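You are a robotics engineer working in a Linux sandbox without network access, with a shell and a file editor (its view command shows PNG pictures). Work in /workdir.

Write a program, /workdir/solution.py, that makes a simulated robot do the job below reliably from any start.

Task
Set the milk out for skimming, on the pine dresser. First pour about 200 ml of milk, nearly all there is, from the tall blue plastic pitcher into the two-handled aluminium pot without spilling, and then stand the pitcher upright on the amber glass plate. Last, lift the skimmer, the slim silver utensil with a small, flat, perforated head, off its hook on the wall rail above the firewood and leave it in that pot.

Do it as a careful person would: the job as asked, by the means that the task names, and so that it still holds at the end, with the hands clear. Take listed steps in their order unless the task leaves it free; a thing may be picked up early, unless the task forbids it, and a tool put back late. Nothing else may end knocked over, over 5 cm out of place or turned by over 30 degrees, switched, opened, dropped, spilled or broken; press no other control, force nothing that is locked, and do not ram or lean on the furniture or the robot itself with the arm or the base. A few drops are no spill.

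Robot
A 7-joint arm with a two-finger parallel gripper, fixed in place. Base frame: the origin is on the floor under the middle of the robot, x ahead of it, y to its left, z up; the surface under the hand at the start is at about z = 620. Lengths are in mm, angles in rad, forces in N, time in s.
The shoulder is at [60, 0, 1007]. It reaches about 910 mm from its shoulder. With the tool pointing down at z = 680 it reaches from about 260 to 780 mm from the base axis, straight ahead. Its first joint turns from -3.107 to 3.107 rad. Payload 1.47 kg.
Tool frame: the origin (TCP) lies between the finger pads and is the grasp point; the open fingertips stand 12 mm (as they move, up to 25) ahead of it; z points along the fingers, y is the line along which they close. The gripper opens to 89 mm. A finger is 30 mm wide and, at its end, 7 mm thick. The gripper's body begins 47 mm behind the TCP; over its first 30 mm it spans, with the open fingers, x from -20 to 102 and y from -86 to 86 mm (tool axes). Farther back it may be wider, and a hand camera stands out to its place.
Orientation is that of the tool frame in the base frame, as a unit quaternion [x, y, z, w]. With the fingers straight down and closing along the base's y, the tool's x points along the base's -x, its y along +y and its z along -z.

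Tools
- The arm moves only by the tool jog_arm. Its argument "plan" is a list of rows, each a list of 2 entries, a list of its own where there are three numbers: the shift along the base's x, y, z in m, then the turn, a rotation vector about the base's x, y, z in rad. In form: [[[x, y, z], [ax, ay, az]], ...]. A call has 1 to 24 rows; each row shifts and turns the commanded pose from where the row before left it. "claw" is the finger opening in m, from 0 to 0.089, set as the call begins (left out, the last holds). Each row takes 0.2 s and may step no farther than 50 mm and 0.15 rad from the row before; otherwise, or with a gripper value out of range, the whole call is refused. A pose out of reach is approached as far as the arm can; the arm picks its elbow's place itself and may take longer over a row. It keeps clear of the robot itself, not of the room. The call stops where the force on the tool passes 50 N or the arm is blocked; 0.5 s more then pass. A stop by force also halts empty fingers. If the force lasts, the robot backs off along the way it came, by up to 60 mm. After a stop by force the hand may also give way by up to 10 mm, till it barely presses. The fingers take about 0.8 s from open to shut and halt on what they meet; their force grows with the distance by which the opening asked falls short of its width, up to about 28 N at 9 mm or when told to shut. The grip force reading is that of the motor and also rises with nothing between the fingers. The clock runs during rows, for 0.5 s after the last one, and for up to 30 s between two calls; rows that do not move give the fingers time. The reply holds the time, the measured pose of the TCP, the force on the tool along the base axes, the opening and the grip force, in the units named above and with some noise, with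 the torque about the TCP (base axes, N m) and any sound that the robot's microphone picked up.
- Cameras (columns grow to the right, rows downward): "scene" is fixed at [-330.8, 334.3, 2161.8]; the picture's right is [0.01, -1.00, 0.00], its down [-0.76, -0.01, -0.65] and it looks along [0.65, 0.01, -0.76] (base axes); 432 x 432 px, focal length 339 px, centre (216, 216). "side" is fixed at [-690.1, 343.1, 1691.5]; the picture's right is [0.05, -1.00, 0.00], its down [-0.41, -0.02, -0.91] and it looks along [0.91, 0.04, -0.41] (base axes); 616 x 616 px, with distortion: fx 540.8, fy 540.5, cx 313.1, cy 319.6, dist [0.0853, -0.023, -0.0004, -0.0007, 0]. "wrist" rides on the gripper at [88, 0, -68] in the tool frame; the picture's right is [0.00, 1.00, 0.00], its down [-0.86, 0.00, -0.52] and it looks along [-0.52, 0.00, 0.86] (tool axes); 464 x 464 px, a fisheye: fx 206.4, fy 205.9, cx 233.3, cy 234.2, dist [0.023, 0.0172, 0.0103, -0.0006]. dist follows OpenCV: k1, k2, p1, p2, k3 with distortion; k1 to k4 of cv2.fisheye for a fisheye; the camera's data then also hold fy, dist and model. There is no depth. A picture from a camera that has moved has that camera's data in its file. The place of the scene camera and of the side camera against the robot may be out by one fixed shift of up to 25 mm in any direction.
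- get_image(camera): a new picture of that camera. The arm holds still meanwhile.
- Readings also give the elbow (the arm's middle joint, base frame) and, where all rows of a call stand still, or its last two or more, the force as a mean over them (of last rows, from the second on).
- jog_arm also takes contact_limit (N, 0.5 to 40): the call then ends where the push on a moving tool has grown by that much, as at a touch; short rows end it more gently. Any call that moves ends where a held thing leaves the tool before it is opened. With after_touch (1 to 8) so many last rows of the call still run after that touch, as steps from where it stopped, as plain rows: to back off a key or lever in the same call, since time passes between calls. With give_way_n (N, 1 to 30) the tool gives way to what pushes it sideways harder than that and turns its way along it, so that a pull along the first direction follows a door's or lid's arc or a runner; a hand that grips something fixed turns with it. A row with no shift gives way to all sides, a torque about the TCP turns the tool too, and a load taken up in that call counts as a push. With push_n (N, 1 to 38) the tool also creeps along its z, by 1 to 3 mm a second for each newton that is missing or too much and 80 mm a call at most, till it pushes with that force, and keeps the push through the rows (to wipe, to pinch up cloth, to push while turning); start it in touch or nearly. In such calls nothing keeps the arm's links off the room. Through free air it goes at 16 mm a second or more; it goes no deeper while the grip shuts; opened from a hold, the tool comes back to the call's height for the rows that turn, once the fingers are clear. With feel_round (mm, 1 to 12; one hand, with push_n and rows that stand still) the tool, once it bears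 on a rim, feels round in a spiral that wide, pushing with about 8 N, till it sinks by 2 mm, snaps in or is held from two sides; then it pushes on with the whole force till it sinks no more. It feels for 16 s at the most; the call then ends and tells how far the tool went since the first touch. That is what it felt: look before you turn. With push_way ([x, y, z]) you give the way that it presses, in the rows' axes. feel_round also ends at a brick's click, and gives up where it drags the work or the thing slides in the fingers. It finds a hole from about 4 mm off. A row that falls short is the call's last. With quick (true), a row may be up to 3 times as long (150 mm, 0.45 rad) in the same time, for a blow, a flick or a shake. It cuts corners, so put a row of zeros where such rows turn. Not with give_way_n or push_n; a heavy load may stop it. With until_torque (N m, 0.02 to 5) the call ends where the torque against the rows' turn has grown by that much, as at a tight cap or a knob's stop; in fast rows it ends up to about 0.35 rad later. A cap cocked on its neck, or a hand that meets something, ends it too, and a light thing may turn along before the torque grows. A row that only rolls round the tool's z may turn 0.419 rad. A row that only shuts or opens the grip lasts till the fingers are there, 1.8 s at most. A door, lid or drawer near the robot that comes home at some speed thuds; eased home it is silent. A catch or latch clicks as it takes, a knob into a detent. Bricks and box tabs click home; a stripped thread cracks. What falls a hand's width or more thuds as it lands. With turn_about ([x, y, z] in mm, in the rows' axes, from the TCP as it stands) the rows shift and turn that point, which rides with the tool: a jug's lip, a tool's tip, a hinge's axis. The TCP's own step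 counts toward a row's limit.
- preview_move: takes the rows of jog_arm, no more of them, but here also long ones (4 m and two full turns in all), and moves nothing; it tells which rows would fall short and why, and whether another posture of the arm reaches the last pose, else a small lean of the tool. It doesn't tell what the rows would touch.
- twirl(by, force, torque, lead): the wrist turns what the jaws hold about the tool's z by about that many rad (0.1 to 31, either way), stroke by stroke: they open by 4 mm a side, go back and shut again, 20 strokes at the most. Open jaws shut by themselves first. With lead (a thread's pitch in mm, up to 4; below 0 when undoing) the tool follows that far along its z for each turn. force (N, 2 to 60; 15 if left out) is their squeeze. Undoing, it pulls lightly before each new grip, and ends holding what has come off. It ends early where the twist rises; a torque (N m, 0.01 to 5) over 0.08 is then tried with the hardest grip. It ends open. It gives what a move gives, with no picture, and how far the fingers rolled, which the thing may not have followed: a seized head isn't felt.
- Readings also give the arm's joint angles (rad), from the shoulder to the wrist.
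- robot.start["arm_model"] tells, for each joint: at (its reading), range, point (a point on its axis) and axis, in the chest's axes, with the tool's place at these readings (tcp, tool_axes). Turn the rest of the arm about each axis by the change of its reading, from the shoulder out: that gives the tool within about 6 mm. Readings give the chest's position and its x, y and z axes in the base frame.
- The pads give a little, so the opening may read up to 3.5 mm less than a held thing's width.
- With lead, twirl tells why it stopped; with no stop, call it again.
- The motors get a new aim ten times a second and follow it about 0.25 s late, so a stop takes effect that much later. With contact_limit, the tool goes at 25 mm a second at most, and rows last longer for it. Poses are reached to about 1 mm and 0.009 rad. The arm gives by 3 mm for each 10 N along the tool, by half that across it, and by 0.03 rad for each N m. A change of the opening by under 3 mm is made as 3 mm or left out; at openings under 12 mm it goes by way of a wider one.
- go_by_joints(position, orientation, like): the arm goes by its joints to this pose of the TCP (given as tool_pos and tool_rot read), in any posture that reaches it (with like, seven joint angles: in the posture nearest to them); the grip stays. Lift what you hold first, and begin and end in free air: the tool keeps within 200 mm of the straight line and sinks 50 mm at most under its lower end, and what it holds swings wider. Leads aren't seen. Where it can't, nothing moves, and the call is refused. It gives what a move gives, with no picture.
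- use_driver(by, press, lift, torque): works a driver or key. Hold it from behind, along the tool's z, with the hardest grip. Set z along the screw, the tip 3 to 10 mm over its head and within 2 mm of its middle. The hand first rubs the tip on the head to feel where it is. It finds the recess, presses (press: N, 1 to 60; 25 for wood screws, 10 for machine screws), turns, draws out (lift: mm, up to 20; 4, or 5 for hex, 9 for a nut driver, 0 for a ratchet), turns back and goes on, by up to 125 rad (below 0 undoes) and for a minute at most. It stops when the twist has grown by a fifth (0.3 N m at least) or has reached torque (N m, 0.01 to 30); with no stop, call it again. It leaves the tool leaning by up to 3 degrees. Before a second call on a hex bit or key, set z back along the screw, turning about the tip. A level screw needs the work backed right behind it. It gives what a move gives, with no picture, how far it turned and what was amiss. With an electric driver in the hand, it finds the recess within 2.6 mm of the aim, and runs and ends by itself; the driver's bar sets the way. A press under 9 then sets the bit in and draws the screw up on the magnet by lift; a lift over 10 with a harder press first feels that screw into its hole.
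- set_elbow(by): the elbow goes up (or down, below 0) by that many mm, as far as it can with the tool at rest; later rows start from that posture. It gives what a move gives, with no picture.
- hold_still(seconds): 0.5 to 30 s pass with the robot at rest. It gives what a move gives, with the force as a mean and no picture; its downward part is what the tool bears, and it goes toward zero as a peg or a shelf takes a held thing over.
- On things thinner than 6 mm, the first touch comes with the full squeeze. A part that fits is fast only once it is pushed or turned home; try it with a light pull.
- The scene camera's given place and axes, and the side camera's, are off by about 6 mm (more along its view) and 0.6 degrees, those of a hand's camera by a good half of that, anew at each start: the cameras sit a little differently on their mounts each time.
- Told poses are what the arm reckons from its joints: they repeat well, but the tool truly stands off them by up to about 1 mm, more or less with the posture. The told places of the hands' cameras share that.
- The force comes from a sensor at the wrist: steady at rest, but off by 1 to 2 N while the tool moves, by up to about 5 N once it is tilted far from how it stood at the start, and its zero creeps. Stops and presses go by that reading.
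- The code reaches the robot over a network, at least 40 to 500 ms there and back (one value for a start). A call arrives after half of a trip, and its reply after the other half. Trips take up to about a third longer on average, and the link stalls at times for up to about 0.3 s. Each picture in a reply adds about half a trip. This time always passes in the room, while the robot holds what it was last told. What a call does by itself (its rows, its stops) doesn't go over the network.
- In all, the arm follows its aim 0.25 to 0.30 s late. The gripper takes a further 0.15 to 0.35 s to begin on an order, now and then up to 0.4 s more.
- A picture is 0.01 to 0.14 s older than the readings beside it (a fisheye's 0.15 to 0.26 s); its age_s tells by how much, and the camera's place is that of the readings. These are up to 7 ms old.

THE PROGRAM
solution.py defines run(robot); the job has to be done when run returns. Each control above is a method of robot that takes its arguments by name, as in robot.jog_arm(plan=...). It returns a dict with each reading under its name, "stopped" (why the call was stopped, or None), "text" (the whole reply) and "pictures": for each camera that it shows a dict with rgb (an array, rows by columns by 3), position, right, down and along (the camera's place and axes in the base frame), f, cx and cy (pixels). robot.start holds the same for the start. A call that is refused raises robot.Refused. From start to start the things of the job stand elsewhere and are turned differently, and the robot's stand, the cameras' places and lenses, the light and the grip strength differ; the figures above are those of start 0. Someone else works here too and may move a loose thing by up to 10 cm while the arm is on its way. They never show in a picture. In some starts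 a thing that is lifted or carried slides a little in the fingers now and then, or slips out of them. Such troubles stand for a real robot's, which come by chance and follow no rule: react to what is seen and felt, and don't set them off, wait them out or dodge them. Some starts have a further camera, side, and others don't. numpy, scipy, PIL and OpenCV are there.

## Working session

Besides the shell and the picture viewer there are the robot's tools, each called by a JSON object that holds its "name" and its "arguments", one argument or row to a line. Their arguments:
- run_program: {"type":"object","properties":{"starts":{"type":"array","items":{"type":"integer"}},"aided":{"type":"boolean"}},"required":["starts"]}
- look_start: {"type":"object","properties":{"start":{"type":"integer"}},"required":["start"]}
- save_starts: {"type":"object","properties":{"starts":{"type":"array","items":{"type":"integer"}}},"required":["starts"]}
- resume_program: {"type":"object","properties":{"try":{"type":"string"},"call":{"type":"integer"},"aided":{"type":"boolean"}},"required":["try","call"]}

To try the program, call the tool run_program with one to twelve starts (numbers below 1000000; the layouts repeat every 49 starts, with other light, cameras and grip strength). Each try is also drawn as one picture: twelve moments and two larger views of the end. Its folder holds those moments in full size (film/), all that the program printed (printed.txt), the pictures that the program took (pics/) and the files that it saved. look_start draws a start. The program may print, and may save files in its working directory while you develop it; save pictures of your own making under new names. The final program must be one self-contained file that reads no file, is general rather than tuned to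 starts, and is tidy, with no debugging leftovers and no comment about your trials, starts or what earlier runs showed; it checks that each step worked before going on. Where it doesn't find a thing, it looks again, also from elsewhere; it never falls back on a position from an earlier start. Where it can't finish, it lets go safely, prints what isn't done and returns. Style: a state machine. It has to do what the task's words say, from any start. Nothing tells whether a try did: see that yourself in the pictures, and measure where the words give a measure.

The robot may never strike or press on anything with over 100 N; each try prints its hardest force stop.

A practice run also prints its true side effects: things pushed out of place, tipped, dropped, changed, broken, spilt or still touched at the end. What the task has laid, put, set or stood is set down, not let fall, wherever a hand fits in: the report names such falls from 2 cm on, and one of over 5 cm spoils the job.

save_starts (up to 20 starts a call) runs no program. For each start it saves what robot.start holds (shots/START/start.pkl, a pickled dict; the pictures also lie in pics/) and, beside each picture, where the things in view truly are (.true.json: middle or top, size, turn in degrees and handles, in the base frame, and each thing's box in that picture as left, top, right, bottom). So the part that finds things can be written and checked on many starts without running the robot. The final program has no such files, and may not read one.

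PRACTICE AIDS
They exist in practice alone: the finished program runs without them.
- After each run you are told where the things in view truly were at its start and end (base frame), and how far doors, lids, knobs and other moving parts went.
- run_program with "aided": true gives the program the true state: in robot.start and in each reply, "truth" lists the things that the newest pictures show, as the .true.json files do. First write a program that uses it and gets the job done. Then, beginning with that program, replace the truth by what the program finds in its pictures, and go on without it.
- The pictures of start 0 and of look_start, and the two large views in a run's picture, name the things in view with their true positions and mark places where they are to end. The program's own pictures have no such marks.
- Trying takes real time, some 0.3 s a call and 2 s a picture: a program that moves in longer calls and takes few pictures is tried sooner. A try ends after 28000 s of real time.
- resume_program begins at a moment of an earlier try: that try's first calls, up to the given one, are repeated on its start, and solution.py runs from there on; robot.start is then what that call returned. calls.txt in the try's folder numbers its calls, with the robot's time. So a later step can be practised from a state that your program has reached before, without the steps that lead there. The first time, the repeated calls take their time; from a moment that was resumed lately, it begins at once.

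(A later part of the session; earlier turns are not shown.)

```bash
cd /workdir && cat src/30_camera.py src/31_room.py
```

```text
# ---------------------------------------------------------------- pictures

CAMERA_AT = np.array([88.0, 0.0, -68.0])


def corners(xs, ys, zs):
    return np.array(list(itertools.product(xs, ys, zs)), float)


def hand_parts(opening):
    """Convex bodies in the tool's frame that cover what the wrist camera sees of the hand."""
    half, tips = opening / 2, 14 + 12 * math.sqrt(max(0.0, 1 - (opening / 89) ** 2))
    finger = corners((-18, 18), (half - 3, half + 14), (tips - 45, tips))
    link = np.vstack([corners((-18, 17), (half + 1, half + 23), (tips - 44,)), corners((-18, 15), (8, half + 48), (-58,))])
    return [finger, link, finger * (1, -1, 1), link * (1, -1, 1)]


class View:
    """A picture with its camera's lens and place, less a known error; for the wrist camera also the tool's pose."""

    def __init__(self, picture, error=(0, 0, 0), tool=None, opening=None):
        self.logs, self.tool = np.log(cv2.GaussianBlur(np.float32(picture["rgb"]), (0, 0), 0.7) + 12), tool
        self.at = np.array(picture["position"], float) + (tool or Pose()).R @ error
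        self.axes = Rotation.from_matrix(np.column_stack([picture[k] for k in ("right", "down", "along")])).as_matrix()
        self.focal = np.float32([picture["f"], picture.get("fy", picture["f"])])
        self.centre = np.float32([picture["cx"], picture["cy"]])
        self.fisheye = picture.get("model") == "fisheye"
        bend = list(picture.get("dist", [0, 0]))
        self.lens = np.float32([*reversed(bend if self.fisheye else bend[:2]), 1.0])
        self.clear = np.ones(self.logs.shape[:2], np.uint8)
        if tool:
            self.hide_hand(opening)

    def hide_hand(self, opening):
        rows, columns = np.indices(self.clear.shape)
        rays = self.rays(np.stack([columns, rows], -1)) @ self.tool.R
        self.clear[np.hypot(columns - self.centre[0], rows - self.centre[1]) > 0.485 * len(self.clear)] = 0
        self.clear[(rays[..., 2] < -0.5 * rays[..., 0]) & (np.abs(rays[..., 1]) < 0.66)] = 0
        self.clear = self.without(*map(self.tool, hand_parts(opening))).clear

    def without(self, *bodies):
        """This view, less the parts that convex bodies with these corners cover."""
        view = copy.copy(self)
        view.clear = self.clear.copy()
        for points in bodies:
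            between = (points[:, None] + points[None]).reshape(-1, 3) / 2
            cv2.fillConvexPoly(view.clear, cv2.convexHull(self.project(between).round().astype(np.int32)), 0)
        return view

    def project(self, points):
        x, y, z = np.moveaxis(np.float32((points - self.at) @ self.axes), -1, 0)
        off = np.maximum(np.hypot(x, y), 1e-6)
        angle = np.arctan2(off, z)
        ideal = np.minimum(angle, 1.7) if self.fisheye else np.tan(np.minimum(angle, 1.0))
        scale = ideal * np.polyval(self.lens, ideal ** 2) / off
        return np.stack([x * scale, y * scale], -1) * self.focal + self.centre

    def rays(self, pixels):
        xy = (pixels - self.centre) / self.focal
        off = np.maximum(np.linalg.norm(xy, axis=-1, keepdims=True), 1e-9)
        ideal = off
        for _ in range(8):
            ideal = off / np.polyval(self.lens, np.minimum(ideal, 1.2) ** 2)
        angle = ideal if self.fisheye else np.arctan(ideal)
        return np.concatenate([xy / off * np.sin(angle), np.cos(angle)], -1) @ self.axes.T

    def sample(self, image, points):
        """The image's values where these rows of points show, and whether they can be seen there."""
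        at = self.project(points)
        return cv2.remap(image, at, None, cv2.INTER_LINEAR), cv2.remap(self.clear, at, None, cv2.INTER_NEAREST) > 0

    def shade(self, weights):
        """A weighted sum of the logarithms of red, green and blue."""
        return self.logs @ np.float32(weights)

    def rise(self, image, points, inward, spread):
        """How much higher the image is inside these edge points than outside, about spread pixels from them."""
        step = inward * np.linalg.norm(points - self.at, axis=-1, keepdims=True) * (spread / self.focal[0])
        (high, seen), (low, seen_too) = self.sample(image, points + step), self.sample(image, points - step)
        high[~(seen & seen_too)] = low[~(seen & seen_too)]
        return high - low


def climb(score, middle, reach, spreads, count=600):
    """The parameters within reach of middle for which score(candidates, spread) is highest, and that score.

    The best candidates of each round breed those of the next, in which the edges are taken more narrowly.
    """
    random = np.random.default_rng(0)
    candidates = np.vstack([middle, middle + reach * random.uniform(-1, 1, (6 * count, len(middle)))])
    for spread in spreads:
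        scores = np.concatenate([score(some, spread) for some in np.array_split(candidates, 1 + len(candidates) // 700)])
        best = candidates[np.argsort(-scores)[:count // 15]]
        a, b, c = best[random.integers(len(best), size=(3, count))]
        bred = a + (b - c) * random.uniform(0, 1, (count, 1)) + random.normal(size=a.shape) * (best.std(0) / 4)
        candidates = np.vstack([best, np.clip(bred, middle - reach, middle + reach)])
    return best[0], scores.max()


def edge(a, b, inward, count):
    """Points along a thing's edge, each with the way into the thing."""
    return np.hstack([np.linspace(a, b, count), np.tile(inward, (count, 1))])


# The outline of a wide open finger as the wrist camera sees it; y is counted from the pad.
FINGER_EDGES = np.vstack([edge((-14, 0.2, -23), (-14, 0.2, 7), (0, 1, 0), 10),
                          edge((-10, -0.2, 10.3), (12, -0.2, 10.3), (0, 1, 0), 8),
                          edge((16, 1.5, 10.1), (16, 5.5, 10.1), (0, 0, -1), 6),
                          edge((16, 6.9, 7), (16, 6.9, -4), (0, -1, 0), 4),
                          edge((16, 8, -10), (16, 8, -24), (0, -1, 0), 5)])


def find_mount_error(shots):
    """How far the wrist camera sits off its told place, from (picture, tool, opening) with open fingers."""
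    views = [(View(picture), tool, opening) for picture, tool, opening in shots]

    def score(errors, spread):
        rises = [view.rise(view.shade((-1, 0, 0)), tool((FINGER_EDGES[:, :3] + (0, opening / 2, 0)) * side - errors[:, None]),
                           FINGER_EDGES[:, 3:] * side @ tool.R.T, spread)
                 for (view, tool, opening), side in itertools.product(views, ((1, 1, 1), (1, -1, 1)))]
        return np.tanh(rises).mean((0, 2))

    return climb(score, np.zeros(3), np.full(3, 18.0), (4, 3, 2, 1.5, 1.2, 1.2, 1.2))[0]


# ---------------------------------------------------------------- finding the room

WOOD = (0.8, -0.4, -0.6)
# Where the wood of the dresser, of the rail and of the shelves ends.
DRESSER_EDGES = np.vstack([edge((463, 10, TOP), (463, 700, TOP), (-1, 0, 0), 24),
                           edge((-4, 10, TOP), (-4, 700, TOP), (1, 0, 0), 18),
                           edge((150, -4, TOP), (455, -4, TOP), (0, 1, 0), 18),
                           edge((460, 7, 740), (460, 7, TOP - 35), (-0.7, 0.7, 0), 6)])
ROOM_EDGES = np.vstack([DRESSER_EDGES, edge((455, -232, 1655), (455, -232, 1675), (0, -1, 0), 4)]
                       + [edge((455, -240, z), (455, -1100, z), (0, 0, way), 8) for z, way in ((1636, 1), (1696, -1))]
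                       + [edge((274, 40, z), (274, 600, z), (0, 0, 1), 6) for z in (1488, 1788)]
                       + [edge((300, 5, z), (450, 5, z), (0, 1, 0), 6) for z in (1200, 1500, 1800)])


def room_fit(edges, views, places, spread):
    """How well these edges of the room show if the robot stands at each of these places (x, y, yaw) in it."""
    turns_back = Rotation.from_rotvec(places[:, 2:] * UP).as_matrix()
    points, inward = (edges[:, :3] - places[:, None] * (1, 1, 0)) @ turns_back, edges[:, 3:] @ turns_back
    return np.mean([np.tanh(view.rise(view.shade(WOOD), points, inward, spread) / 0.3).mean(1) for view in views], 0)


def refine_room(views, room, reach):
    """The room's pose near this one that fits the dresser in the pictures best, and how well it does."""
    robot = room.inv()
    (x, y, yaw), fit = climb(partial(room_fit, DRESSER_EDGES, views), np.array([*robot.p[:2], azimuth(robot.R[:, 0])]),
                             reach * np.array([1, 1, 1 / 600]), (10, 6, 4, 3, 2, 2, 2))
    return yawed((x, y, 0), yaw).inv(), fit


def find_room(fixed_views, wrist_views):
    """The room's pose, or None if the wrist camera's last view does not bear it out."""
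    (x, y, yaw), _ = climb(partial(room_fit, ROOM_EDGES, fixed_views + wrist_views), np.array([-320.0, 0.0, 0.0]),
                           np.array([240.0, 620.0, rad(120)]), (22, 18, 14, 10, 8, 6), 3000)
    room, fit = refine_room(wrist_views[-1:], yawed((x, y, 0), yaw).inv(), 70.0)
    return room if fit > ROOM_OK else None
ROOM_OK = 0.3
```

```bash
cd /workdir && cat src/32_things.py
```

```text
# ---------------------------------------------------------------- finding the things

BLUE, BRIGHT, DARK = (-1.0, 0.0, 1.0), (0.2, 0.5, 0.3), (-0.5, -0.5, 0.0)
TINTS = np.column_stack([BRIGHT, (1.0, -1.0, 0.0), (0.0, 0.7, -0.7)])
WIDE, NARROW = (9, 6, 4, 3, 2, 1.5, 1.5, 1.5), (2.3, 1.8, 1.4, 1.4, 1.4)
AROUND = ring(1.0, 0, 48)
PITCHER_HULL = np.vstack([ring(PITCHER_R + 3, 0, 16), ring(PITCHER_R + 3, PITCHER_H, 16)])
POT_MOUTH = ring(POT_R + 3, POT_H, 16)
POT_HULL = np.vstack([ring(POT_R + 3, 0, 16), POT_MOUTH])
POT_HANDLE = np.array([(r, -26, 112) for r in range(80, 108, 6)] + [(110, y, 112) for y in range(-21, 22, 6)]
                      + [(r, 26, 112) for r in range(104, 76, -6)], float)
POT_HANDLES = np.vstack([POT_HANDLE, POT_HANDLE * (-1, -1, 1)])

# The skimmer's face. The bar's sides and their bevels run from 0 to 1; its end, with the ring, counts from BAR_TOP.
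HEAD_MIDDLE, HEAD_ROUND = np.array([-6.0, 0.0, 54.0]), ring(1.0, 0, 16)[:, [2, 0, 1]]
BAR_SIDES = np.vstack([edge((-6, side * y, 0), (-6, side * y, 1), (0, 1, 0), count)
                       for side in (1, -1) for y, count in ((8.3, 16), (6.4, 6))])
BAR_END = np.vstack([edge((-6, -7, 0), (-6, 7, 0), (0, 0, 1), 10)]
                    + [edge((-6, y, -2), (-6, y, -14), (0, 1, 0), 3) for y in (-8.3, 8.3)]
                    + [edge((-6, 2.5 * side, 14.5 + tall * half), (-6, wide * side, 14.5 + 1.5 * half),
                            (0, 0.8 * side, 0.6 * half), 3)
                       for side in (1, -1) for half in (1, -1) for wide, tall in ((10.5, 13.0), (7.0, 8.5))])
SKIMMER_EDGES = np.vstack([edge((-6, y, 110), (-6, y, BAR_TOP - 3), (0, 1, 0), 24) for y in (-9, 9)]
                          + [BAR_END[:10] + (0, 0, BAR_TOP, 0, 0, 0), np.hstack([HEAD_MIDDLE + 49 * HEAD_ROUND, HEAD_ROUND])])


def pitcher_fit(view, feet, spread, axes=np.eye(3)[None]):
    """How well the blue outline and the dark mouth of a pitcher show in each of these poses."""
    eye = ((view.at - feet)[:, None] @ axes)[:, 0]
    facing = eye @ AROUND.T > PITCHER_R
    graze = np.arccos(np.minimum(1, PITCHER_R / np.hypot(eye[:, :1], eye[:, 1:2])))
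    sides = heading(np.arctan2(eye[:, 1:2], eye[:, :1]) + graze * np.repeat([1, -1], 10))
    outward = np.concatenate([AROUND + 0 * feet[:, None], sides], 1) @ axes.transpose(0, 2, 1)
    heights = np.hstack([~facing, np.tile(np.linspace(0.1, 0.9, 10), (len(feet), 2))])[..., None]
    foot, up, mouth = feet[:, None], PITCHER_H * axes[:, None, :, 2], outward[:, :len(AROUND)]
    outline = view.rise(np.clip(view.shade(BLUE), -0.45, 0.35), foot + PITCHER_R * outward + heights * up, -outward, spread)
    near_rim = view.rise(view.shade(BRIGHT), foot + (PITCHER_R - 4.5) * mouth + up, mouth, spread) * facing
    return (np.tanh(outline / 0.45).sum(1) + np.tanh(near_rim / 0.35).sum(1)) / outline.shape[1]


def pot_fit(view, feet, spread):
    """How well the pot's rim shows, brighter than its inside and greyer than the wood, at each of these places."""
    rim = feet[:, None] + POT_H * UP
    inner = view.rise(view.shade(BRIGHT), rim + (POT_R - 4) * AROUND, AROUND, spread)
    outer = view.rise(view.shade(BLUE), rim + (POT_R + 2) * AROUND, -AROUND, spread)
    return (np.tanh(inner / 0.4) + 0.5 * np.tanh(outer / 0.25)).mean(1) / 1.5


def plate_fit(view, feet, spread):
    """How much more the colour changes across the plate's rim than along it and inside it, at each of these places."""
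    colours, out = view.shade(TINTS), ring(1.0, 0, 96)

    def change(radius, way):
        rise = view.rise(colours, feet[:, None] + (PLATE_H - 1) * UP + radius * out, way, spread)
        return np.linalg.norm(rise + np.roll(rise, 1, 1) + np.roll(rise, -1, 1), axis=-1) / 3

    across, along, inside = change(PLATE_R, out), change(PLATE_R, np.cross(UP, out)), change(PLATE_R - 11, out)
    seen = across * along * inside > 0
    lead = (2 * across - along - inside) / (2 * across + along + inside + 0.04)
    return (lead * seen).sum(1) / np.maximum(seen.sum(1), 0.7 * len(out))


def edges_fit(view, points, across, spread):
    """How much of each row of points lies on an edge of any colour, as far as it can be seen."""
    change = np.linalg.norm(view.rise(view.shade(TINTS), points, across, spread), axis=-1)
    return np.tanh(change / 0.45).sum(1) / np.maximum((change > 0).sum(1), change.shape[1] / 2)


def locate(fit, views, middle, reach, spreads, grain):
    """Where a thing shows best within reach (along x and y) of the pose middle, by its two best views, and how well."""
    def score(shifts, spread):
        return np.sort([fit(view, middle(shifts @ np.eye(2, 3)), spread) for view in views], 0)[-2:].mean(0)

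    shift, best = climb(score, np.zeros(2), np.array(reach, float), spreads, max(300, int(np.prod(reach) / grain)))
    return middle([*shift, 0]), best


def clearest_turn(views, foot, line, weights):
    """The yaw at which this line of points on a thing shows most clearly as a ridge."""
    yaws = rad(np.arange(360.0))
    points = foot + np.array([yawed((0, 0, 0), yaw)(line) for yaw in yaws])
    total, count = 0, 8
    for view in views:
        across = 9 * unit(np.cross(points - view.at, np.gradient(points, axis=1)))
        (on, seen), (left, _), (right, _) = (view.sample(view.shade(weights), points + k * across) for k in (0, 1, -1))
        total, count = total + (np.clip(on - np.maximum(left, right), 0, 0.8) * seen).sum(1), count + seen.sum(1)
    return yaws[ndimage.gaussian_filter1d(total / count, 1.5, mode="wrap").argmax()]


def on_dresser(room):
    """The middle and the reach of the part of the dresser where the things can stand."""
    return room @ Pose((220, 320, TOP)), (210, 300)


def find_pitcher(views, room, plate):
    """The pose of the pitcher, upright on the dresser or on the plate, or None."""
    foot, fit = locate(pitcher_fit, views, *on_dresser(room), WIDE, 150)
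    if plate is not None and apart(foot, plate) < PLATE_R:
        foot, fit = locate(pitcher_fit, views, Pose(foot + PLATE_FLOOR * UP), (12, 12), NARROW, 150)
    if fit > 0.33:
        return yawed(foot, clearest_turn([view.without(foot + PITCHER_HULL) for view in views], foot, HANDLE_LINE, BLUE))
    return None


def find_pot(views, middle, reach):
    """The pose of the pot, with its handles along x, or None."""
    foot, fit = locate(pot_fit, views, middle, reach, NARROW, 30)
    if fit > 0.32:
        return yawed(foot, clearest_turn([view.without(foot + POT_MOUTH) for view in views], foot, POT_HANDLES, DARK))
    return None


def find_plate(views, middle, reach):
    foot, fit = locate(plate_fit, views, middle, reach, NARROW, 40)
    return foot if fit > 0.33 else None


def find_skimmer(view, middle, reach, by_head):
    """The pose of the hanging skimmer, or None; by_head tells it from its neighbours by its small head full of holes."""
    grain = cv2.blur(np.abs(cv2.Laplacian(view.shade(BRIGHT), -1, ksize=3)), (3, 3))

    def fit(view, tips, spread):
        inside, around = (np.median(view.sample(grain, tips[:, None] + (HEAD_MIDDLE + r * HEAD_ROUND) @ middle.R.T)[0], 1)
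                          for r in (26, 66))
        points, across = tips[:, None] + SKIMMER_EDGES[:, :3] @ middle.R.T, SKIMMER_EDGES[:, 3:] @ middle.R.T
        return edges_fit(view, points, across, spread) + by_head * (inside - around) / (inside + around + 0.1)

    tip, best = locate(fit, [view], middle, reach, WIDE[2:], 10)
    return Pose(tip, middle.R) if best > (0.7 if by_head else 0.35) else None


def skimmer_in_pot(views, pot):
    """Whether the skimmer's bar is seen to lean out over the pot's rim."""
    def score(guesses, spread):
        out, lean = heading(guesses[:, :1]), guesses[:, 1:, None]
        along = np.sin(lean) * out + np.cos(lean) * UP
        line = pot.p + 62 * out + POT_H * UP + np.linspace(-40, 135, 24)[:, None] * along
        sides = [(view, unit(np.cross(line - view.at, along))) for view in views]
        return np.max([np.minimum(*(edges_fit(view, line + half * across, across, spread) for half in (9, -9)))
                       for view, across in sides], 0)

    return climb(score, rad([0, 46]), rad([180, 6]), NARROW)[1] > 0.45


def held_pitcher(view, grip):
    """The tool's pose in the pitcher's frame after any slide or turn between the pads, or None."""
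    held = grip.inv()

    def score(slides, spread):
        back = Rotation.from_rotvec(-rad(slides[:, 2:]) * (0, 1, 0)).as_matrix()
        feet = (back @ (held.p - slides[:, [0, 0, 1]] * (1, 0, 1))[..., None])[..., 0]
        return pitcher_fit(view, view.tool(feet), spread, view.tool.R @ back @ held.R)

    (x, z, turn), fit = climb(score, np.array([0.0, -12.0, 0.0]), np.array([40.0, 32.0, 32.0]), WIDE)
    return grip @ yawed((x, 0, z), 0, rad(turn)) if fit > 0.22 else None


def held_skimmer(view, grip):
    """The tool's pose in the skimmer's frame after any slide along the bar or turn between the pads."""
    pads = Pose((0, 0, BAR_DEPTH))

    def score(guesses, spread):
        slide, aside, turn, _ = guesses.T
        back = Rotation.from_rotvec(-rad(guesses[:, 2:]) @ np.eye(3)[1:]).as_matrix()
        axes = (view.tool.R @ back @ grip.R.T).transpose(0, 2, 1)
        origins = view.tool(pads.p + aside[:, None, None] * (0, 1, 0))
        length = (BAR_TOP - grip(pads.p)[2] - slide)[:, None, None]
        sides = BAR_SIDES[:, :3] * (1, 1, 0) + (30 + (length - 33) * BAR_SIDES[:, 2:3]) * UP
        return (edges_fit(view, origins + sides @ axes, BAR_SIDES[:, 3:] @ axes, spread)
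                + 0.8 * edges_fit(view, origins + (BAR_END[:, :3] + length * UP) @ axes, BAR_END[:, 3:] @ axes, spread)
                - 0.004 * np.hypot(slide, 1.5 * turn))

    (slide, _, turn, _), _ = climb(score, np.array([12.0, 0, 0, 0]), np.array([24.0, 2, 25, 1]), WIDE, 1000)
    return (grip @ pads @ yawed((0, 0, 0), 0, rad(turn)) @ pads.inv()).shifted(slide * UP)


def find_camera_error(views, room, pitcher, pot):
    """How far a fixed camera stands off its told place, from the things that its views show."""
    points, inward = room(DRESSER_EDGES[:, :3]), DRESSER_EDGES[:, 3:] @ room.R.T

    def score(errors, spread):
        return sum(np.tanh(view.rise(view.shade(WOOD), points - errors[:, None], inward, spread) / 0.3).mean(1)
                   + pitcher_fit(view, pitcher.p - errors, spread) / 2 + pot_fit(view, pot.p - errors, spread)
                   for view in views)

    return climb(score, np.zeros(3), np.full(3, 50.0), (3, 2, 1.5, 1, 1))[0]
```

```bash
cd /workdir && cat src/40_arm.py src/50_ways.py
```

```text
# ---------------------------------------------------------------- the robot

STILL = [[0, 0, 0], [0, 0, 0]]


class Trouble(Exception):
    """A step has not worked."""


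class Arm:
    """The robot's controls, with its latest readings."""

    def __init__(self, robot):
        self.robot, self.reply = robot, robot.start
        self.mount_error = np.zeros(3)

    @property
    def pose(self):
        return Pose(self.reply["tool_pos"], Rotation.from_quat(self.reply["tool_rot"]).as_matrix())

    @property
    def joints(self):
        return np.array(self.reply["joint angles"], float)

    @property
    def opening(self):
        return self.reply["gripper_width"]

    def jog(self, rows, **options):
        """Sends the rows; False if the arm was stopped on its way."""
        for i in range(0, len(rows), 24):
            self.reply = self.robot.jog_arm(plan=rows[i:i + 24], **options)
            if self.reply["stopped"]:
                return False
        return True

    def attempt(self, path, step=40.0, turn=0.12, **options):
        """Moves through these poses, by at most step (mm) and turn (rad) a row; False if stopped."""
        p, R = densify([self.pose, *path], step, turn)
        spins = Rotation.from_matrix(R[1:] @ R[:-1].transpose(0, 2, 1)).as_rotvec()
        return self.jog([[d.tolist(), w.tolist()] for d, w in zip(np.diff(p, axis=0) / 1000, spins)], **options)

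    def is_at(self, pose, mm, angle):
        return np.linalg.norm(self.pose.p - pose.p) < mm and np.linalg.norm(self.pose.turn_to(pose)) < angle

    def follow(self, path, step=40.0, turn=0.12, **options):
        if not self.attempt(path, step, turn, **options):
            raise Trouble(f"the arm was stopped: {self.reply['stopped']}")
        if not self.is_at(path[-1], 12.0, 0.06):
            raise Trouble("the arm fell short of its goal")

    def settle(self, goal):
        """Takes out what is left of the error after a move."""
        if not self.is_at(goal, 0.8, 0.008):
            self.follow([goal], 10.0, 0.05)

    def take_posture(self, pose, joints):
        self.reply = self.robot.go_by_joints(position=pose.p.tolist(), like=joints.tolist(),
                                             orientation=Rotation.from_matrix(pose.R).as_quat().tolist())

    def set_opening(self, mm):
        self.jog([STILL] * 6, claw=mm / 1000)

    def wait(self, seconds):
        self.reply = self.robot.hold_still(seconds=seconds)

    def load(self, count):
        """The downward force on the tool. Its offset changes with each move, so many are averaged."""
        forces = []
        for i in range(count):
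            if not self.jog([[[0, 0, 0.001 * (-1) ** i], [0, 0, 0]]] + [STILL] * 3):
                raise Trouble(f"the weighing was stopped: {self.reply['stopped']}")
            forces.append(-self.reply.get("mean force", self.reply["wrist_force"])[2])
        return float(np.mean(forces))

    def shot(self):
        """A picture of the wrist camera with the arm at rest, the tool's pose and the opening."""
        self.wait(0.5)
        return self.robot.get_image(camera="wrist")["pictures"]["wrist"], self.pose, self.opening

    def look(self):
        return View(*self.shot(), self.mount_error)

    def fixed_views(self):
        return [View(self.robot.get_image(camera=name)["pictures"][name])
                for name in self.robot.start["pictures"] if name != "wrist"]


# ---------------------------------------------------------------- grips and ways

RIM_DEPTH, HANDLE_HOLD, CARRY_HEIGHT, HOVER = 28.0, 93.0, 40.0, 65.0
# By tilt (degrees): how far the lip stays short of the pot's middle, and how high over its rim.
LIP_PATH = np.array([(0, 140, 50), (30, 108, 55), (45, 78, 57), (60, 32, 57), (75, 27, 47), (90, 22, 33),
                     (110, 15, 33)], float)
# The ring's way off its hook: out from the wall, up, and the skimmer's swing (degrees).
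UNHOOK_PATH = ((0, 7, 3), (12, 10.5, 10), (15.5, 13.5, 13), (18.5, 17.5, 14), (20.5, 22, 14), (24, 25, 14),
               (34, 30, 13), (55, 30, 8))


def rim_grip(around, side, lean):
    """The tool in the pitcher's frame, pinching its wall from above."""
    radius = PITCHER_R - 3.5 - 4.0 * abs(lean)
    return pointing(radius * heading(around) + (PITCHER_H - RIM_DEPTH) * UP, around + side * np.pi / 2, lean)


def handle_grip(lean):
    """The tool in the pitcher's frame, pinching the upright bar of its handle."""
    return pointing((HANDLE_OUT + 2, 0, HANDLE_HOLD), np.pi, lean)


def backed(pose, by):
    return pose.shifted(-by * pose.R[:, 2])


class Pour(namedtuple("Pour", "aim way lip extra")):
    """Tipping the pitcher toward the azimuth way, over the place lip of its rim, into a pot at aim."""

    def pitcher(self, tilt):
        short, over = (np.interp(tilt, LIP_PATH[:, 0], LIP_PATH[:, k]) for k in (1, 2))
        lip = level(self.aim, TOP + POT_H + over + self.extra * np.clip(tilt / 90, 0, 1)) - short * heading(self.way)
        return yawed(lip, self.way, rad(tilt)) @ yawed((-PITCHER_R, 0, -PITCHER_H), -self.lip)

    def path(self, grip, first, last, every=5.0):
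        tilts = np.linspace(first, last, math.ceil(abs(last - first) / every) + 1)
        return [self.pitcher(t) @ grip for t in tilts]


def leaning_skimmer(pot, way, lean, spin):
    """The skimmer's poses over the pot, in it, and on its floor with the bar leaning on the rim toward way."""
    turned = yawed((0, 0, 0), way, lean) @ yawed((0, 0, 0), spin) @ Pose(-SKIMMER_HEAD_R * UP)
    face = abs(turned.R[2, 0])
    height = POT_FLOOR + SKIMMER_HEAD_R * math.sqrt(1 - face ** 2) + 4 * face
    out = POT_R - 2 - 9 / math.cos(lean) - (POT_H - height) * math.tan(lean)
    return [turned.shifted(level(pot, TOP + height + up) + r * heading(way))
            for r, up in ((min(out, 5), POT_H + 30), (min(out, 5), 40), (out, 14), (out, 0))]


class Kitchen:
    """Where things are known to be, and the ways to do each step of the job among them."""

    def __init__(self, model, room):
        self.model, self.planner = model, Planner(model, room)
        self.pitcher = self.pot = self.plate = self.skimmer = None
        self.postures = []

    @property
    def room(self):
        return self.planner.room

    @property
    def ready(self):
        """A pose in the open air over the dresser's corner."""
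        return pointing(self.room((30, 80, 1220)), self.toward(30), rad(30))

    def toward(self, degrees):
        """The azimuth that lies this far to the left of the way to the wall."""
        return azimuth(self.room.R[:, 0]) + rad(degrees)

    def rules(self, pitcher=None, **others):
        """Keeping clear of the things on the dresser, among them a pitcher in this pose."""
        drums = []
        if self.pot is not None:
            drums += [Drum(self.pot.p, POT_R - 4, POT_R, TOP, TOP + POT_H)]
            drums += [Drum(self.pot((x, y, 0)), -100, 21, TOP + 98, TOP + POT_H - 6) for x in (-97, 97) for y in (-13, 13)]
        if self.plate is not None:
            drums.append(Drum(self.plate, -100, PLATE_R + 4, TOP, TOP + PLATE_H))
        if pitcher is not None:
            foot = pitcher.p[2]
            drums += [Drum(pitcher.p, -100, PITCHER_R, foot, foot + PITCHER_H),
                      Drum(pitcher((70, 0, 0)), -100, 18, foot + HANDLE_BOTTOM, foot + HANDLE_TOP + 5)]
        return Rules(drums, **others)

    def carrying(self, grip):
        return self.rules(load=grip.inv()(PITCHER_POINTS))

    def afresh(self, step):
        """A step from the ready pose, with the choice of the arm's posture there."""
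        return step._replace(options=[o._replace(posture=q) for q in self.postures for o in step.options])

    def travels(self, start, goals, load=None):
        """To one of these poses, the first ones being preferred."""
        options = [Option(0.3 * i, [path]) for i, goal in enumerate(goals) for path in self.planner.routes(start, goal)]
        return Step(options, [self.rules(self.pitcher, balls=OPEN_HAND_BALLS, load=load)])

    def rim_grips(self, start, sequel):
        """To take the pitcher by its rim; sequel(start, grip) is what has to be done with it."""
        options = []
        for around, side, lean in itertools.product(range(45, 316, 15), (1, -1), (0, 12, -12, 22, -22)):
            grip = rim_grip(rad(around), side, rad(lean))
            goal = self.pitcher @ grip
            options += [Option((lean / 10) ** 2, [path, [path[-1], goal, goal.shifted(CARRY_HEIGHT * UP)]], grip)
                        for path in turns(start, goal.shifted((HOVER + 5) * UP))]
        return Step(options, [self.rules(self.pitcher, balls=OPEN_HAND_BALLS), self.rules()],
                    lambda option: sequel(option.legs[1][-1], option.info))

    def pours(self, start, grip):
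        around = azimuth(grip.p)
        side = np.sign(grip.R[:, 0] @ heading(around + np.pi / 2))
        options = []
        for gap, way, (aside, extra) in itertools.product((120, 145, 105, 170), range(-135, -14, 15),
                                                          ((0, 0), (18, 0), (0, 20), (18, 20))):
            lip = around - side * rad(gap)
            if abs(wrap(lip)) > rad(50):
                pour = Pour(self.pot.p - aside * self.room.R[:, 0], self.toward(way), lip, extra)
                tipping = pour.path(grip, 0, 90, 15.0)
                options += [Option(0.06 * (aside + extra), [path, tipping], pour) for path in turns(start, tipping[0])]
        return Step(options, [self.carrying(grip)] * 2)

    def righted(self, start, grip):
        """The tool's pose that holds the pitcher upright where it is, at carrying height."""
        pitcher = start @ grip.inv()
        return yawed(level(pitcher.p, TOP + CARRY_HEIGHT), azimuth(pitcher.R[:, 0])) @ grip

    def set_downs(self, start, grip, for_handle=True):
        """To stand the pitcher on the open dresser: close by, or so that it can go on by its handle."""
        here, bare, places = self.righted(start, grip), self.rules(), []
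        held = here @ grip.inv()
        yaws = [self.toward(180 + turn) for turn in (-10, 10, 30, 50, 70)] if for_handle else [azimuth(held.R[:, 0])]
        for x, y, yaw in itertools.product(range(70, 221, 25), range(70, 461, 26), yaws):
            pitcher = yawed(self.room((x, y, TOP)), yaw)
            free = min(apart(pitcher.p, drum.centre) - drum.outer for drum in bare.drums) - PITCHER_R
            reach = apart((pitcher @ grip).p, self.model.shoulder)
            if free > 5:
                places.append(((max(0, 40 - free) / 15) ** 2 + (max(0, reach - 590) / 40) ** 2
                               + apart(pitcher.p, held.p) / (200 if for_handle else 30), pitcher))
        crowding = sum(self.planner.crowding([pitcher @ hold for _, pitcher in places], bare)
                       for hold in [grip] + [handle_grip(rad(48))] * for_handle)
        options = []
        for i in np.argsort(crowding + [cost for cost, _ in places])[:40]:
            cost, pitcher = places[i]
            goal = pitcher @ grip
            for rise in (0, 70):
                over, there = goal.shifted((CARRY_HEIGHT + rise) * UP), here.shifted(level(pitcher.p - held.p, rise))
                options += [Option(cost + rise / 15, [[start, here], [here, *way], [over, goal, backed(goal, HOVER + 5)]],
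                                   pitcher)
                            for way in turns(there, over) + turns(here.shifted(rise * UP), over)]
        sequel = (lambda option: self.afresh(self.handle_grips(self.ready, option.info))) if for_handle else None
        return Step(options, [bare, self.carrying(grip), bare], sequel)

    def handle_grips(self, start, pitcher):
        """To take the pitcher by its handle: only a hand that lies that flat fits under the shelf."""
        options = []
        for lean in (48, 40, 32, 58, 68):
            grip = handle_grip(rad(lean))
            goal = pitcher @ grip
            near, lifted = backed(goal, HOVER), level(goal.p, TOP + CARRY_HEIGHT + HANDLE_HOLD)
            options += [Option(abs(lean - 48) / 20, [path + [near], [near, goal, Pose(lifted, goal.R)]], grip)
                        for path in turns(start, backed(near, 30).shifted(70 * UP))]
        return Step(options, [self.rules(pitcher), self.rules()], lambda option: self.stands(option.legs[1][-1], option.info))

    def stands(self, start, grip):
        """To stand the pitcher on the plate."""
        here, options = self.righted(start, grip), []
        for turn, short in itertools.product(range(-15, 61, 15), (0, 6)):
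            goal = yawed(level(self.plate, TOP + PLATE_FLOOR) - short * self.room.R[:, 0], self.toward(180 + turn)) @ grip
            over = goal.shifted((CARRY_HEIGHT - PLATE_FLOOR) * UP)
            options += [Option(short / 4, [[start, here], [here, over], [over, goal, away]])
                        for away in (backed(goal, 65), goal.shifted(8 * UP - 60 * heading(self.toward(turn))))]
        return Step(options, [self.rules(), self.carrying(grip), self.rules()])

    def unhooking(self, grip):
        ring_at = self.skimmer((0, 0, SKIMMER_RING - SKIMMER_TIP))
        return [Pose(ring_at, self.skimmer.R) @ yawed((-out, 0, up), 0, rad(swing))
                @ Pose((0, 0, SKIMMER_TIP - SKIMMER_RING)) @ grip for out, up, swing in UNHOOK_PATH]

    def skimmer_grips(self, start):
        """To take the skimmer by its bar, off its hook; the pads may turn it a little as they shut."""
        options = []
        for height, lean, turn in itertools.product(range(270, 149, -12), range(80, 121, 8), (0, -10, -18)):
            grip = pointing((0, 0, height), 0, rad(lean)) @ Pose((0, 0, -8))
            twisted = yawed((0, 0, 0), rad(turn)) @ grip
            goal = self.skimmer @ twisted
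            cost = ((270 - height) / 50) ** 2 + ((lean - 80) / 20) ** 2 + (turn / 14) ** 2
            near, off_hook = backed(goal, 70), self.unhooking(twisted)
            away = off_hook[-1].shifted(-70 * self.room.R[:, 0] - 30 * UP)
            options.append(Option(cost, [[start, near], [near, goal, *off_hook, away]], grip))
        return Step(options, [Rules([], balls=OPEN_HAND_BALLS), Rules([], (WALL, SHELVES))],
                    lambda option: self.insertions(option.legs[1][-1], option.info))

    def insertions(self, start, grip):
        """To lean the skimmer in the pot."""
        bare = self.rules(self.pitcher)
        loaded = bare._replace(load=grip.inv()(SKIMMER_POINTS))
        costs, paths, options = [], [], []
        for facing, spin, lean in itertools.product(range(-30, 121, 15), range(-135, 181, 45), (42, 34, 27, 20)):
            costs.append((42 - lean) / 14 + 1.5 * abs(math.sin(rad(spin))))
            paths.append([p @ grip for p in leaning_skimmer(self.pot.p, self.toward(facing - spin), rad(lean), rad(spin))])
        crowding = sum(self.planner.crowding([path[k] for path in paths], rules)
                       for k, rules in ((0, loaded), (2, loaded), (3, bare)))
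        for i in np.argsort(crowding + costs)[:50]:
            above, inside, near, rest = paths[i]
            turned = Rotation.from_rotvec(start.turn_to(above) / 2).as_matrix() @ start.R
            vias = [[Pose(self.room((x, -150, (start.p[2] + above.p[2]) / 2 + 20)), turned)] for x in (60, 170)]
            options += [Option(costs[i], [[start, *via, above.shifted(20 * UP), above], [above, inside, near],
                                          [near, rest, backed(rest, 55).shifted(10 * UP), backed(rest, 85).shifted(90 * UP)]],
                               rest @ grip.inv())
                        for via in vias + [[]]]
        return Step(options, [loaded, loaded, bare])
```

```bash
cd /workdir && cat src/60_job.py
```

```text
# ---------------------------------------------------------------- the job

MILK_ML, NEWTON_PER_ML = 200.0, 0.0101
WEIGH_TILT, FIRST_TILT, LAST_TILT = 55.0, 81.0, 98.0
# About how much milk (ml) stays in the pitcher at a tilt (degrees).
TILTS, MILK_KEPT = np.array([(70, 215), (75, 160), (80, 105), (84, 58), (87, 33), (90, 18), (LAST_TILT, 0)], float).T
POUR, STAND, SKIMMER = "pour the milk", "stand the pitcher on the plate", "leave the skimmer in the pot"
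MAX_TROUBLES, MAX_STATES = 10, 90


class Job:
    """A state machine: each state is a method that does one step, checks it and names the next."""

    def __init__(self, robot):
        self.robot, self.arm, self.model = robot, Arm(robot), ArmModel(robot.start)
        self.home = Arm(robot)
        self.kitchen = Kitchen(self.model, Pose())
        self.holding = self.grip = self.pouring = None
        self.poured, self.tilt = 0.0, FIRST_TILT
        self.to_do = [POUR, STAND, SKIMMER]

    def run(self):
        state, troubles = self.look_around, 0
        for count in itertools.count():
            try:
                state = state()
            except (Trouble, self.robot.Refused) as trouble:
                print(f"{state.__name__}: {trouble}")
                troubles += 1
                state = None if state == self.give_up else self.recover
            if not state:
                break
            if troubles > MAX_TROUBLES or count > MAX_STATES:
                state = self.give_up
        print("not done: " + "; ".join(self.to_do) if self.to_do else f"done, with about {self.poured:.0f} ml poured")

    # ---- moving

    def plan(self, ways, what):
        """The best way to do a step; ways(pose) gives the step from that pose of the tool.

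        An empty hand goes by way of the ready pose if the step is easier from another posture.
        """
        kitchen = self.kitchen
        best = kitchen.planner.best(self.arm.joints, ways(self.arm.pose))
        if not self.holding and (not best or best.cost > 12):
            other = kitchen.planner.best(self.arm.joints, kitchen.afresh(ways(kitchen.ready)))
            if other and (not best or other.cost + 3 < best.cost):
                self.take_posture(kitchen.ready, other.posture)
                return other
        if not best:
            raise Trouble(f"no clear way {what}")
        return best

    def take_posture(self, pose, joints):
        """Takes the empty hand to a place in the open, and there gives the arm this posture."""
        kitchen = self.kitchen
        goals = [pointing(pose.p, kitchen.toward(turn), rad(30)) for turn in (30, -30, 90)]
        way = kitchen.planner.best(self.arm.joints, kitchen.travels(self.arm.pose, goals))
        if not way:
            raise Trouble("no clear way into the open")
        self.arm.follow(way.legs[0][1:])
        self.arm.take_posture(pose, joints)

    def look_from(self, goals, what):
        """A picture from one of these poses of the empty hand."""
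        self.arm.follow(self.plan(lambda start: self.kitchen.travels(start, goals), what).legs[0][1:], claw=0.089)
        return self.arm.look()

    def look_down_at(self, place, height):
        """A picture from above this place, as nearly as the shelves allow."""
        room, goals = self.kitchen.room, []
        spot = room(np.minimum(room.inv()(level(place, height)), (180, np.inf, np.inf)))
        for turn, lean in itertools.product((0, -35, 35, -70), (32, 45)):
            pose = pointing((0, 0, 0), azimuth(spot - self.model.shoulder) + rad(turn), rad(lean))
            goals.append(pose.shifted(spot - pose(CAMERA_AT)))
        return self.look_from(goals, "to look from above")

    def lower(self, goal, early, beyond):
        """Lowers the load to the pose goal and on till it touches; returns how high over goal that was."""
        self.arm.follow([goal.shifted(early * UP)], 12.0, 0.06)
        self.arm.attempt([goal.shifted(-beyond * UP)], 2.5, contact_limit=2.5)
        self.check_hold()
        return self.arm.pose.p[2] - goal.p[2]

    # ---- holding

    def grasp(self, thing, grip, goal):
        self.arm.follow([goal], 10.0, contact_limit=6)
        self.arm.settle(goal)
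        self.arm.set_opening(0)
        self.holding, self.grip = thing, grip
        self.check_hold()

    def holds(self):
        return 9.0 < self.arm.opening < 24.0 if self.holding == "skimmer" else 1.5 < self.arm.opening < 15.0

    def check_hold(self):
        if not self.holds():
            raise Trouble(f"the {self.holding} is not in the fingers, they stand {self.arm.opening:.1f} mm apart")

    def release(self, away):
        self.arm.set_opening(40)
        self.holding = None
        self.arm.follow([away], 12.0)

    def has_slid(self, view):
        """Whether the pitcher has moved in the fingers; the grip is then taken as it is seen."""
        self.check_hold()
        seen = held_pitcher(view, self.grip)
        if seen is None:
            raise Trouble("the pitcher is not seen in the fingers")
        shift = np.linalg.norm(seen.inv()(PITCHER_POINTS) - self.grip.inv()(PITCHER_POINTS), axis=1).max()
        if shift < 14:
            return False
        print(f"the pitcher has slid in the fingers by up to {shift:.0f} mm")
        self.grip = seen
        return True

    def carry(self, path):
        """Takes the pitcher along the path in short stretches; the last picture, or None once it has slid."""
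        p, R = densify([self.arm.pose, *path], 20.0, 0.12)
        for stretch in np.array_split(np.arange(1, len(p)), math.ceil((len(p) - 1) / 4)):
            self.arm.follow([Pose(p[k], R[k]) for k in stretch], 22.0, 0.13)
            view = self.arm.look()
            if self.has_slid(view):
                return None
        return view

    # ---- states: getting to know the place

    def look_around(self):
        """Calibrates the wrist camera on the fingers and finds the dresser, the shelves and the rail."""
        kitchen, start = self.kitchen, self.robot.start["pictures"]
        shots, fixed = [(start["wrist"], self.home.pose, self.home.opening)], [View(start[k]) for k in start if k != "wrist"]
        for turn in (50, 0, 100, -50):
            ways = [Option(0, [path]) for path in turns(self.arm.pose, pointing(self.home.pose.p, rad(turn), rad(35)))]
            way = kitchen.planner.best(self.arm.joints, Step(ways, [Rules([], ())]))
            if way:
                self.arm.follow(way.legs[0][1:], claw=0.089)
                shots.append(self.arm.shot())
                self.arm.mount_error = find_mount_error(shots)
                room = find_room(fixed, [View(*shot, self.arm.mount_error) for shot in shots])
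                if room:
                    kitchen.planner.room = room
                    _, q = kitchen.planner.rank(self.arm.joints, kitchen.travels(self.arm.pose, [kitchen.ready]))[0]
                    kitchen.postures = [self.model.swivelled(q, by) for by in (0.0, 0.8, 1.5)]
                    return self.survey
        print("the dresser is not found")
        return None

    def survey(self):
        """Finds the pitcher, the pot and the plate, and goes on with the first step that is not done."""
        kitchen, views = self.kitchen, []
        for x, y in ((10, 260), (90, 130), (40, 420), (110, 300)):
            goals = [pointing(kitchen.room((x, y, 1200)), kitchen.toward(turn), rad(lean))
                     for turn, lean in ((20, 32), (45, 32), (70, 32), (0, 32), (45, 45))]
            views.append(self.look_from(goals, "to look at the dresser"))
            if len(views) < 2:
                continue
            kitchen.planner.room = refine_room(views, kitchen.room)
            pitcher = find_pitcher(views[::-1], kitchen.room)
            pot, plate = find_pot(views, kitchen.room, pitcher), find_plate(views, kitchen.room, pitcher)
            missing = [name for name, at in (("upright pitcher", pitcher), ("pot", pot), ("plate", plate)) if at is None]
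            if not missing:
                kitchen.pitcher, kitchen.pot, kitchen.plate = pitcher, pot, plate
                return self.take_by_rim if POUR in self.to_do else self.check_pitcher
        raise Trouble("not found: " + ", ".join(missing))

    def sight_pitcher(self):
        """Finds the pitcher and its handle from above."""
        kitchen = self.kitchen
        for _ in range(3):
            view = self.look_down_at(kitchen.pitcher.p, TOP + 390)
            pitcher = find_pitcher([view], kitchen.room)
            if pitcher is None:
                break
            moved, kitchen.pitcher = apart(pitcher.p, kitchen.pitcher.p), pitcher
            if moved < 30:
                return
        raise Trouble("the pitcher is not seen standing")

    def pitcher_in_place(self):
        seen = find_pitcher([self.arm.look()], self.kitchen.room)
        if seen and apart(seen.p, self.kitchen.pitcher.p) < 8:
            return True
        print("the pitcher is not where it was")
        self.arm.follow([backed(self.arm.pose, 40)], 15.0)
        self.kitchen.pitcher = seen or self.kitchen.pitcher
        return False

    # ---- states: the milk

    def take_by_rim(self):
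        kitchen = self.kitchen
        self.sight_pitcher()
        sequel = kitchen.pours if POUR in self.to_do else kitchen.set_downs
        plan = self.plan(lambda start: kitchen.rim_grips(start, sequel), "to take the pitcher by its rim")
        self.arm.follow(plan.legs[0][1:], claw=0.05)
        if not self.pitcher_in_place():
            return self.take_by_rim
        _, goal, lifted = plan.legs[1]
        self.grasp("pitcher", plan.info, goal)
        if not self.carry([lifted]) or POUR not in self.to_do:
            return self.set_aside
        return self.bring_to_pot

    def tip(self, first, last):
        self.arm.follow(self.pouring.path(self.grip, first, last, 4.0)[1:], 20.0, 0.08)

    def bring_to_pot(self):
        plan = self.plan(lambda start: self.kitchen.pours(start, self.grip), "to pour")
        self.pouring, views = plan.info, []
        if not self.carry(plan.legs[0][1:]):
            return self.set_aside
        for before, tilt in itertools.pairwise((0, 20, 35, 45, WEIGH_TILT)):
            self.tip(before, tilt)
            views.append(self.arm.look())
            if self.has_slid(views[-1]):
                self.tip(tilt, 0)
                return self.set_aside
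        if not pot_in_place(views, self.kitchen.pot, self.grip):
            self.tip(WEIGH_TILT, 0)
            raise Trouble("the pot is not seen where it was")
        return self.pour

    def pour(self):
        """Pours in portions and weighs what has gone after each."""
        full = self.arm.load(30) + self.poured * NEWTON_PER_ML
        while POUR in self.to_do and not self.has_slid(self.arm.look()):
            self.tip(WEIGH_TILT, 64)
            self.arm.follow(self.pouring.path(self.grip, 64, self.tilt, 0.6)[1:], 20.0, 0.03)
            self.arm.wait(4.0)
            self.tip(self.tilt, WEIGH_TILT)
            self.poured = (full - self.arm.load(24)) / NEWTON_PER_ML
            print(f"tilt {self.tilt:.1f}: {self.poured:.0f} ml")
            if self.poured > MILK_ML - 12 or self.tilt >= LAST_TILT:
                self.to_do.remove(POUR)
            keep = np.interp(self.tilt, TILTS, MILK_KEPT) - (MILK_ML - self.poured)
            self.tilt = np.interp(keep, MILK_KEPT[::-1], TILTS[::-1])
        self.tip(WEIGH_TILT, 0)
        self.has_slid(self.arm.look())
        return self.set_aside

    # ---- states: the pitcher

    def set_aside(self, to_look=False):
        """Stands the pitcher on the open dresser for a new grip."""
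        kitchen, for_handle = self.kitchen, POUR not in self.to_do and not to_look
        plan = self.plan(lambda start: kitchen.set_downs(start, self.grip, for_handle), "to set the pitcher down")
        if not self.carry(plan.legs[0][1:] + plan.legs[1][1:]):
            return self.recover if to_look else self.set_aside
        _, goal, away = plan.legs[2]
        if self.lower(goal, 15, 14) > 12:
            self.arm.follow([goal.shifted(CARRY_HEIGHT * UP)], 10.0)
            raise Trouble("the pitcher has met something on its way down")
        self.release(away)
        kitchen.pitcher = plan.info
        return self.survey if to_look else self.take_by_handle if for_handle else self.take_by_rim

    def take_by_handle(self):
        kitchen = self.kitchen
        self.sight_pitcher()
        try:
            plan = self.plan(lambda start: kitchen.handle_grips(start, kitchen.pitcher), "to the handle")
        except Trouble:
            return self.take_by_rim
        self.arm.follow(plan.legs[0][1:], claw=0.045)
        if not self.pitcher_in_place():
            return self.take_by_handle
        self.grasp("pitcher", plan.info, plan.legs[1][1])
        return self.stand_on_plate

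    def stand_on_plate(self):
        kitchen = self.kitchen
        plan = self.plan(lambda start: kitchen.stands(start, self.grip), "to the plate")
        view = self.carry(plan.legs[0][1:]) and self.carry(plan.legs[1][1:])
        if not view:
            return self.stand_on_plate
        if not plate_in_place(view, kitchen.plate, self.grip):
            raise Trouble("the plate is not seen where it was")
        over, goal, away = plan.legs[2]
        if self.lower(goal, 20, 12) > 9:
            self.arm.follow([over], 10.0)
            raise Trouble("the pitcher has not come down on the plate's floor")
        self.release(away)
        kitchen.pitcher = goal @ self.grip.inv()
        return self.survey

    def check_pitcher(self):
        if apart(self.kitchen.pitcher.p, self.kitchen.plate) > 25:
            self.to_do = [STAND, SKIMMER]
            return self.take_by_handle
        self.to_do = [SKIMMER]
        return self.take_skimmer

    # ---- states: the skimmer

    def take_skimmer(self):
        kitchen = self.kitchen
        self.take_posture(self.home.pose, self.home.joints)
        goals = [pointing(kitchen.room((x, y, z)), kitchen.toward(turn), rad(lean)) for x, y, z, turn, lean in
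                 ((170, -470, 1440, -10, 100), (170, -470, 1440, -10, 80), (130, -420, 1420, -20, 95))]
        kitchen.skimmer = find_skimmer(self.look_from(goals, "to look at the rail"), kitchen.room)
        plan = self.plan(kitchen.skimmer_grips, "to take the skimmer")
        near, goal, *off_hook, away = plan.legs[1]
        self.arm.follow([near])
        self.arm.look()
        self.arm.follow([backed(goal, 20)], 12.0, claw=0.05)
        self.arm.look()
        self.grasp("skimmer", plan.info, goal)
        self.arm.look()
        self.arm.follow(off_hook, 6.0, 0.04, contact_limit=6)
        self.arm.follow([away], 20.0)
        self.arm.look()
        self.check_hold()
        return self.bring_skimmer

    def bring_skimmer(self):
        kitchen = self.kitchen
        plan = self.plan(lambda start: kitchen.insertions(start, self.grip), "to the pot")
        for pose in plan.legs[0][1:-2] + plan.legs[0][-1:]:
            self.arm.follow(plan.legs[0][-2:] if pose is plan.legs[0][-1] else [pose], 30.0, 0.1)
            view = self.arm.look()
            self.check_hold()
        self.arm.fixed_views()
        pot = find_pot([view], kitchen.room, kitchen.pitcher)
        if apart(pot.p, kitchen.pot.p) > 8:
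            kitchen.pot = pot
            return self.bring_skimmer
        (_, inside, _), (_, rest, away, clear) = plan.legs[1:]
        self.arm.follow([inside], 15.0, 0.06, contact_limit=4)
        print("skimmer down", self.lower(rest, 25, 12))
        self.arm.look()
        self.release(away)
        self.arm.follow([clear], 20.0)
        self.arm.look()
        self.arm.fixed_views()
        self.to_do.remove(SKIMMER)
        return None

    # ---- states: when a step has not worked

    def recover(self):
        """Sets down what is held, or backs away if the fingers are empty, and looks at everything again."""
        if self.holding and self.holds():
            return self.set_aside(to_look=True) if self.holding == "pitcher" else self.bring_skimmer
        self.holding = None
        self.arm.attempt([backed(self.arm.pose, HOVER)], 12.0, contact_limit=8)
        return self.survey

    def give_up(self):
        return None


def run(robot):
    Job(robot).run()
```

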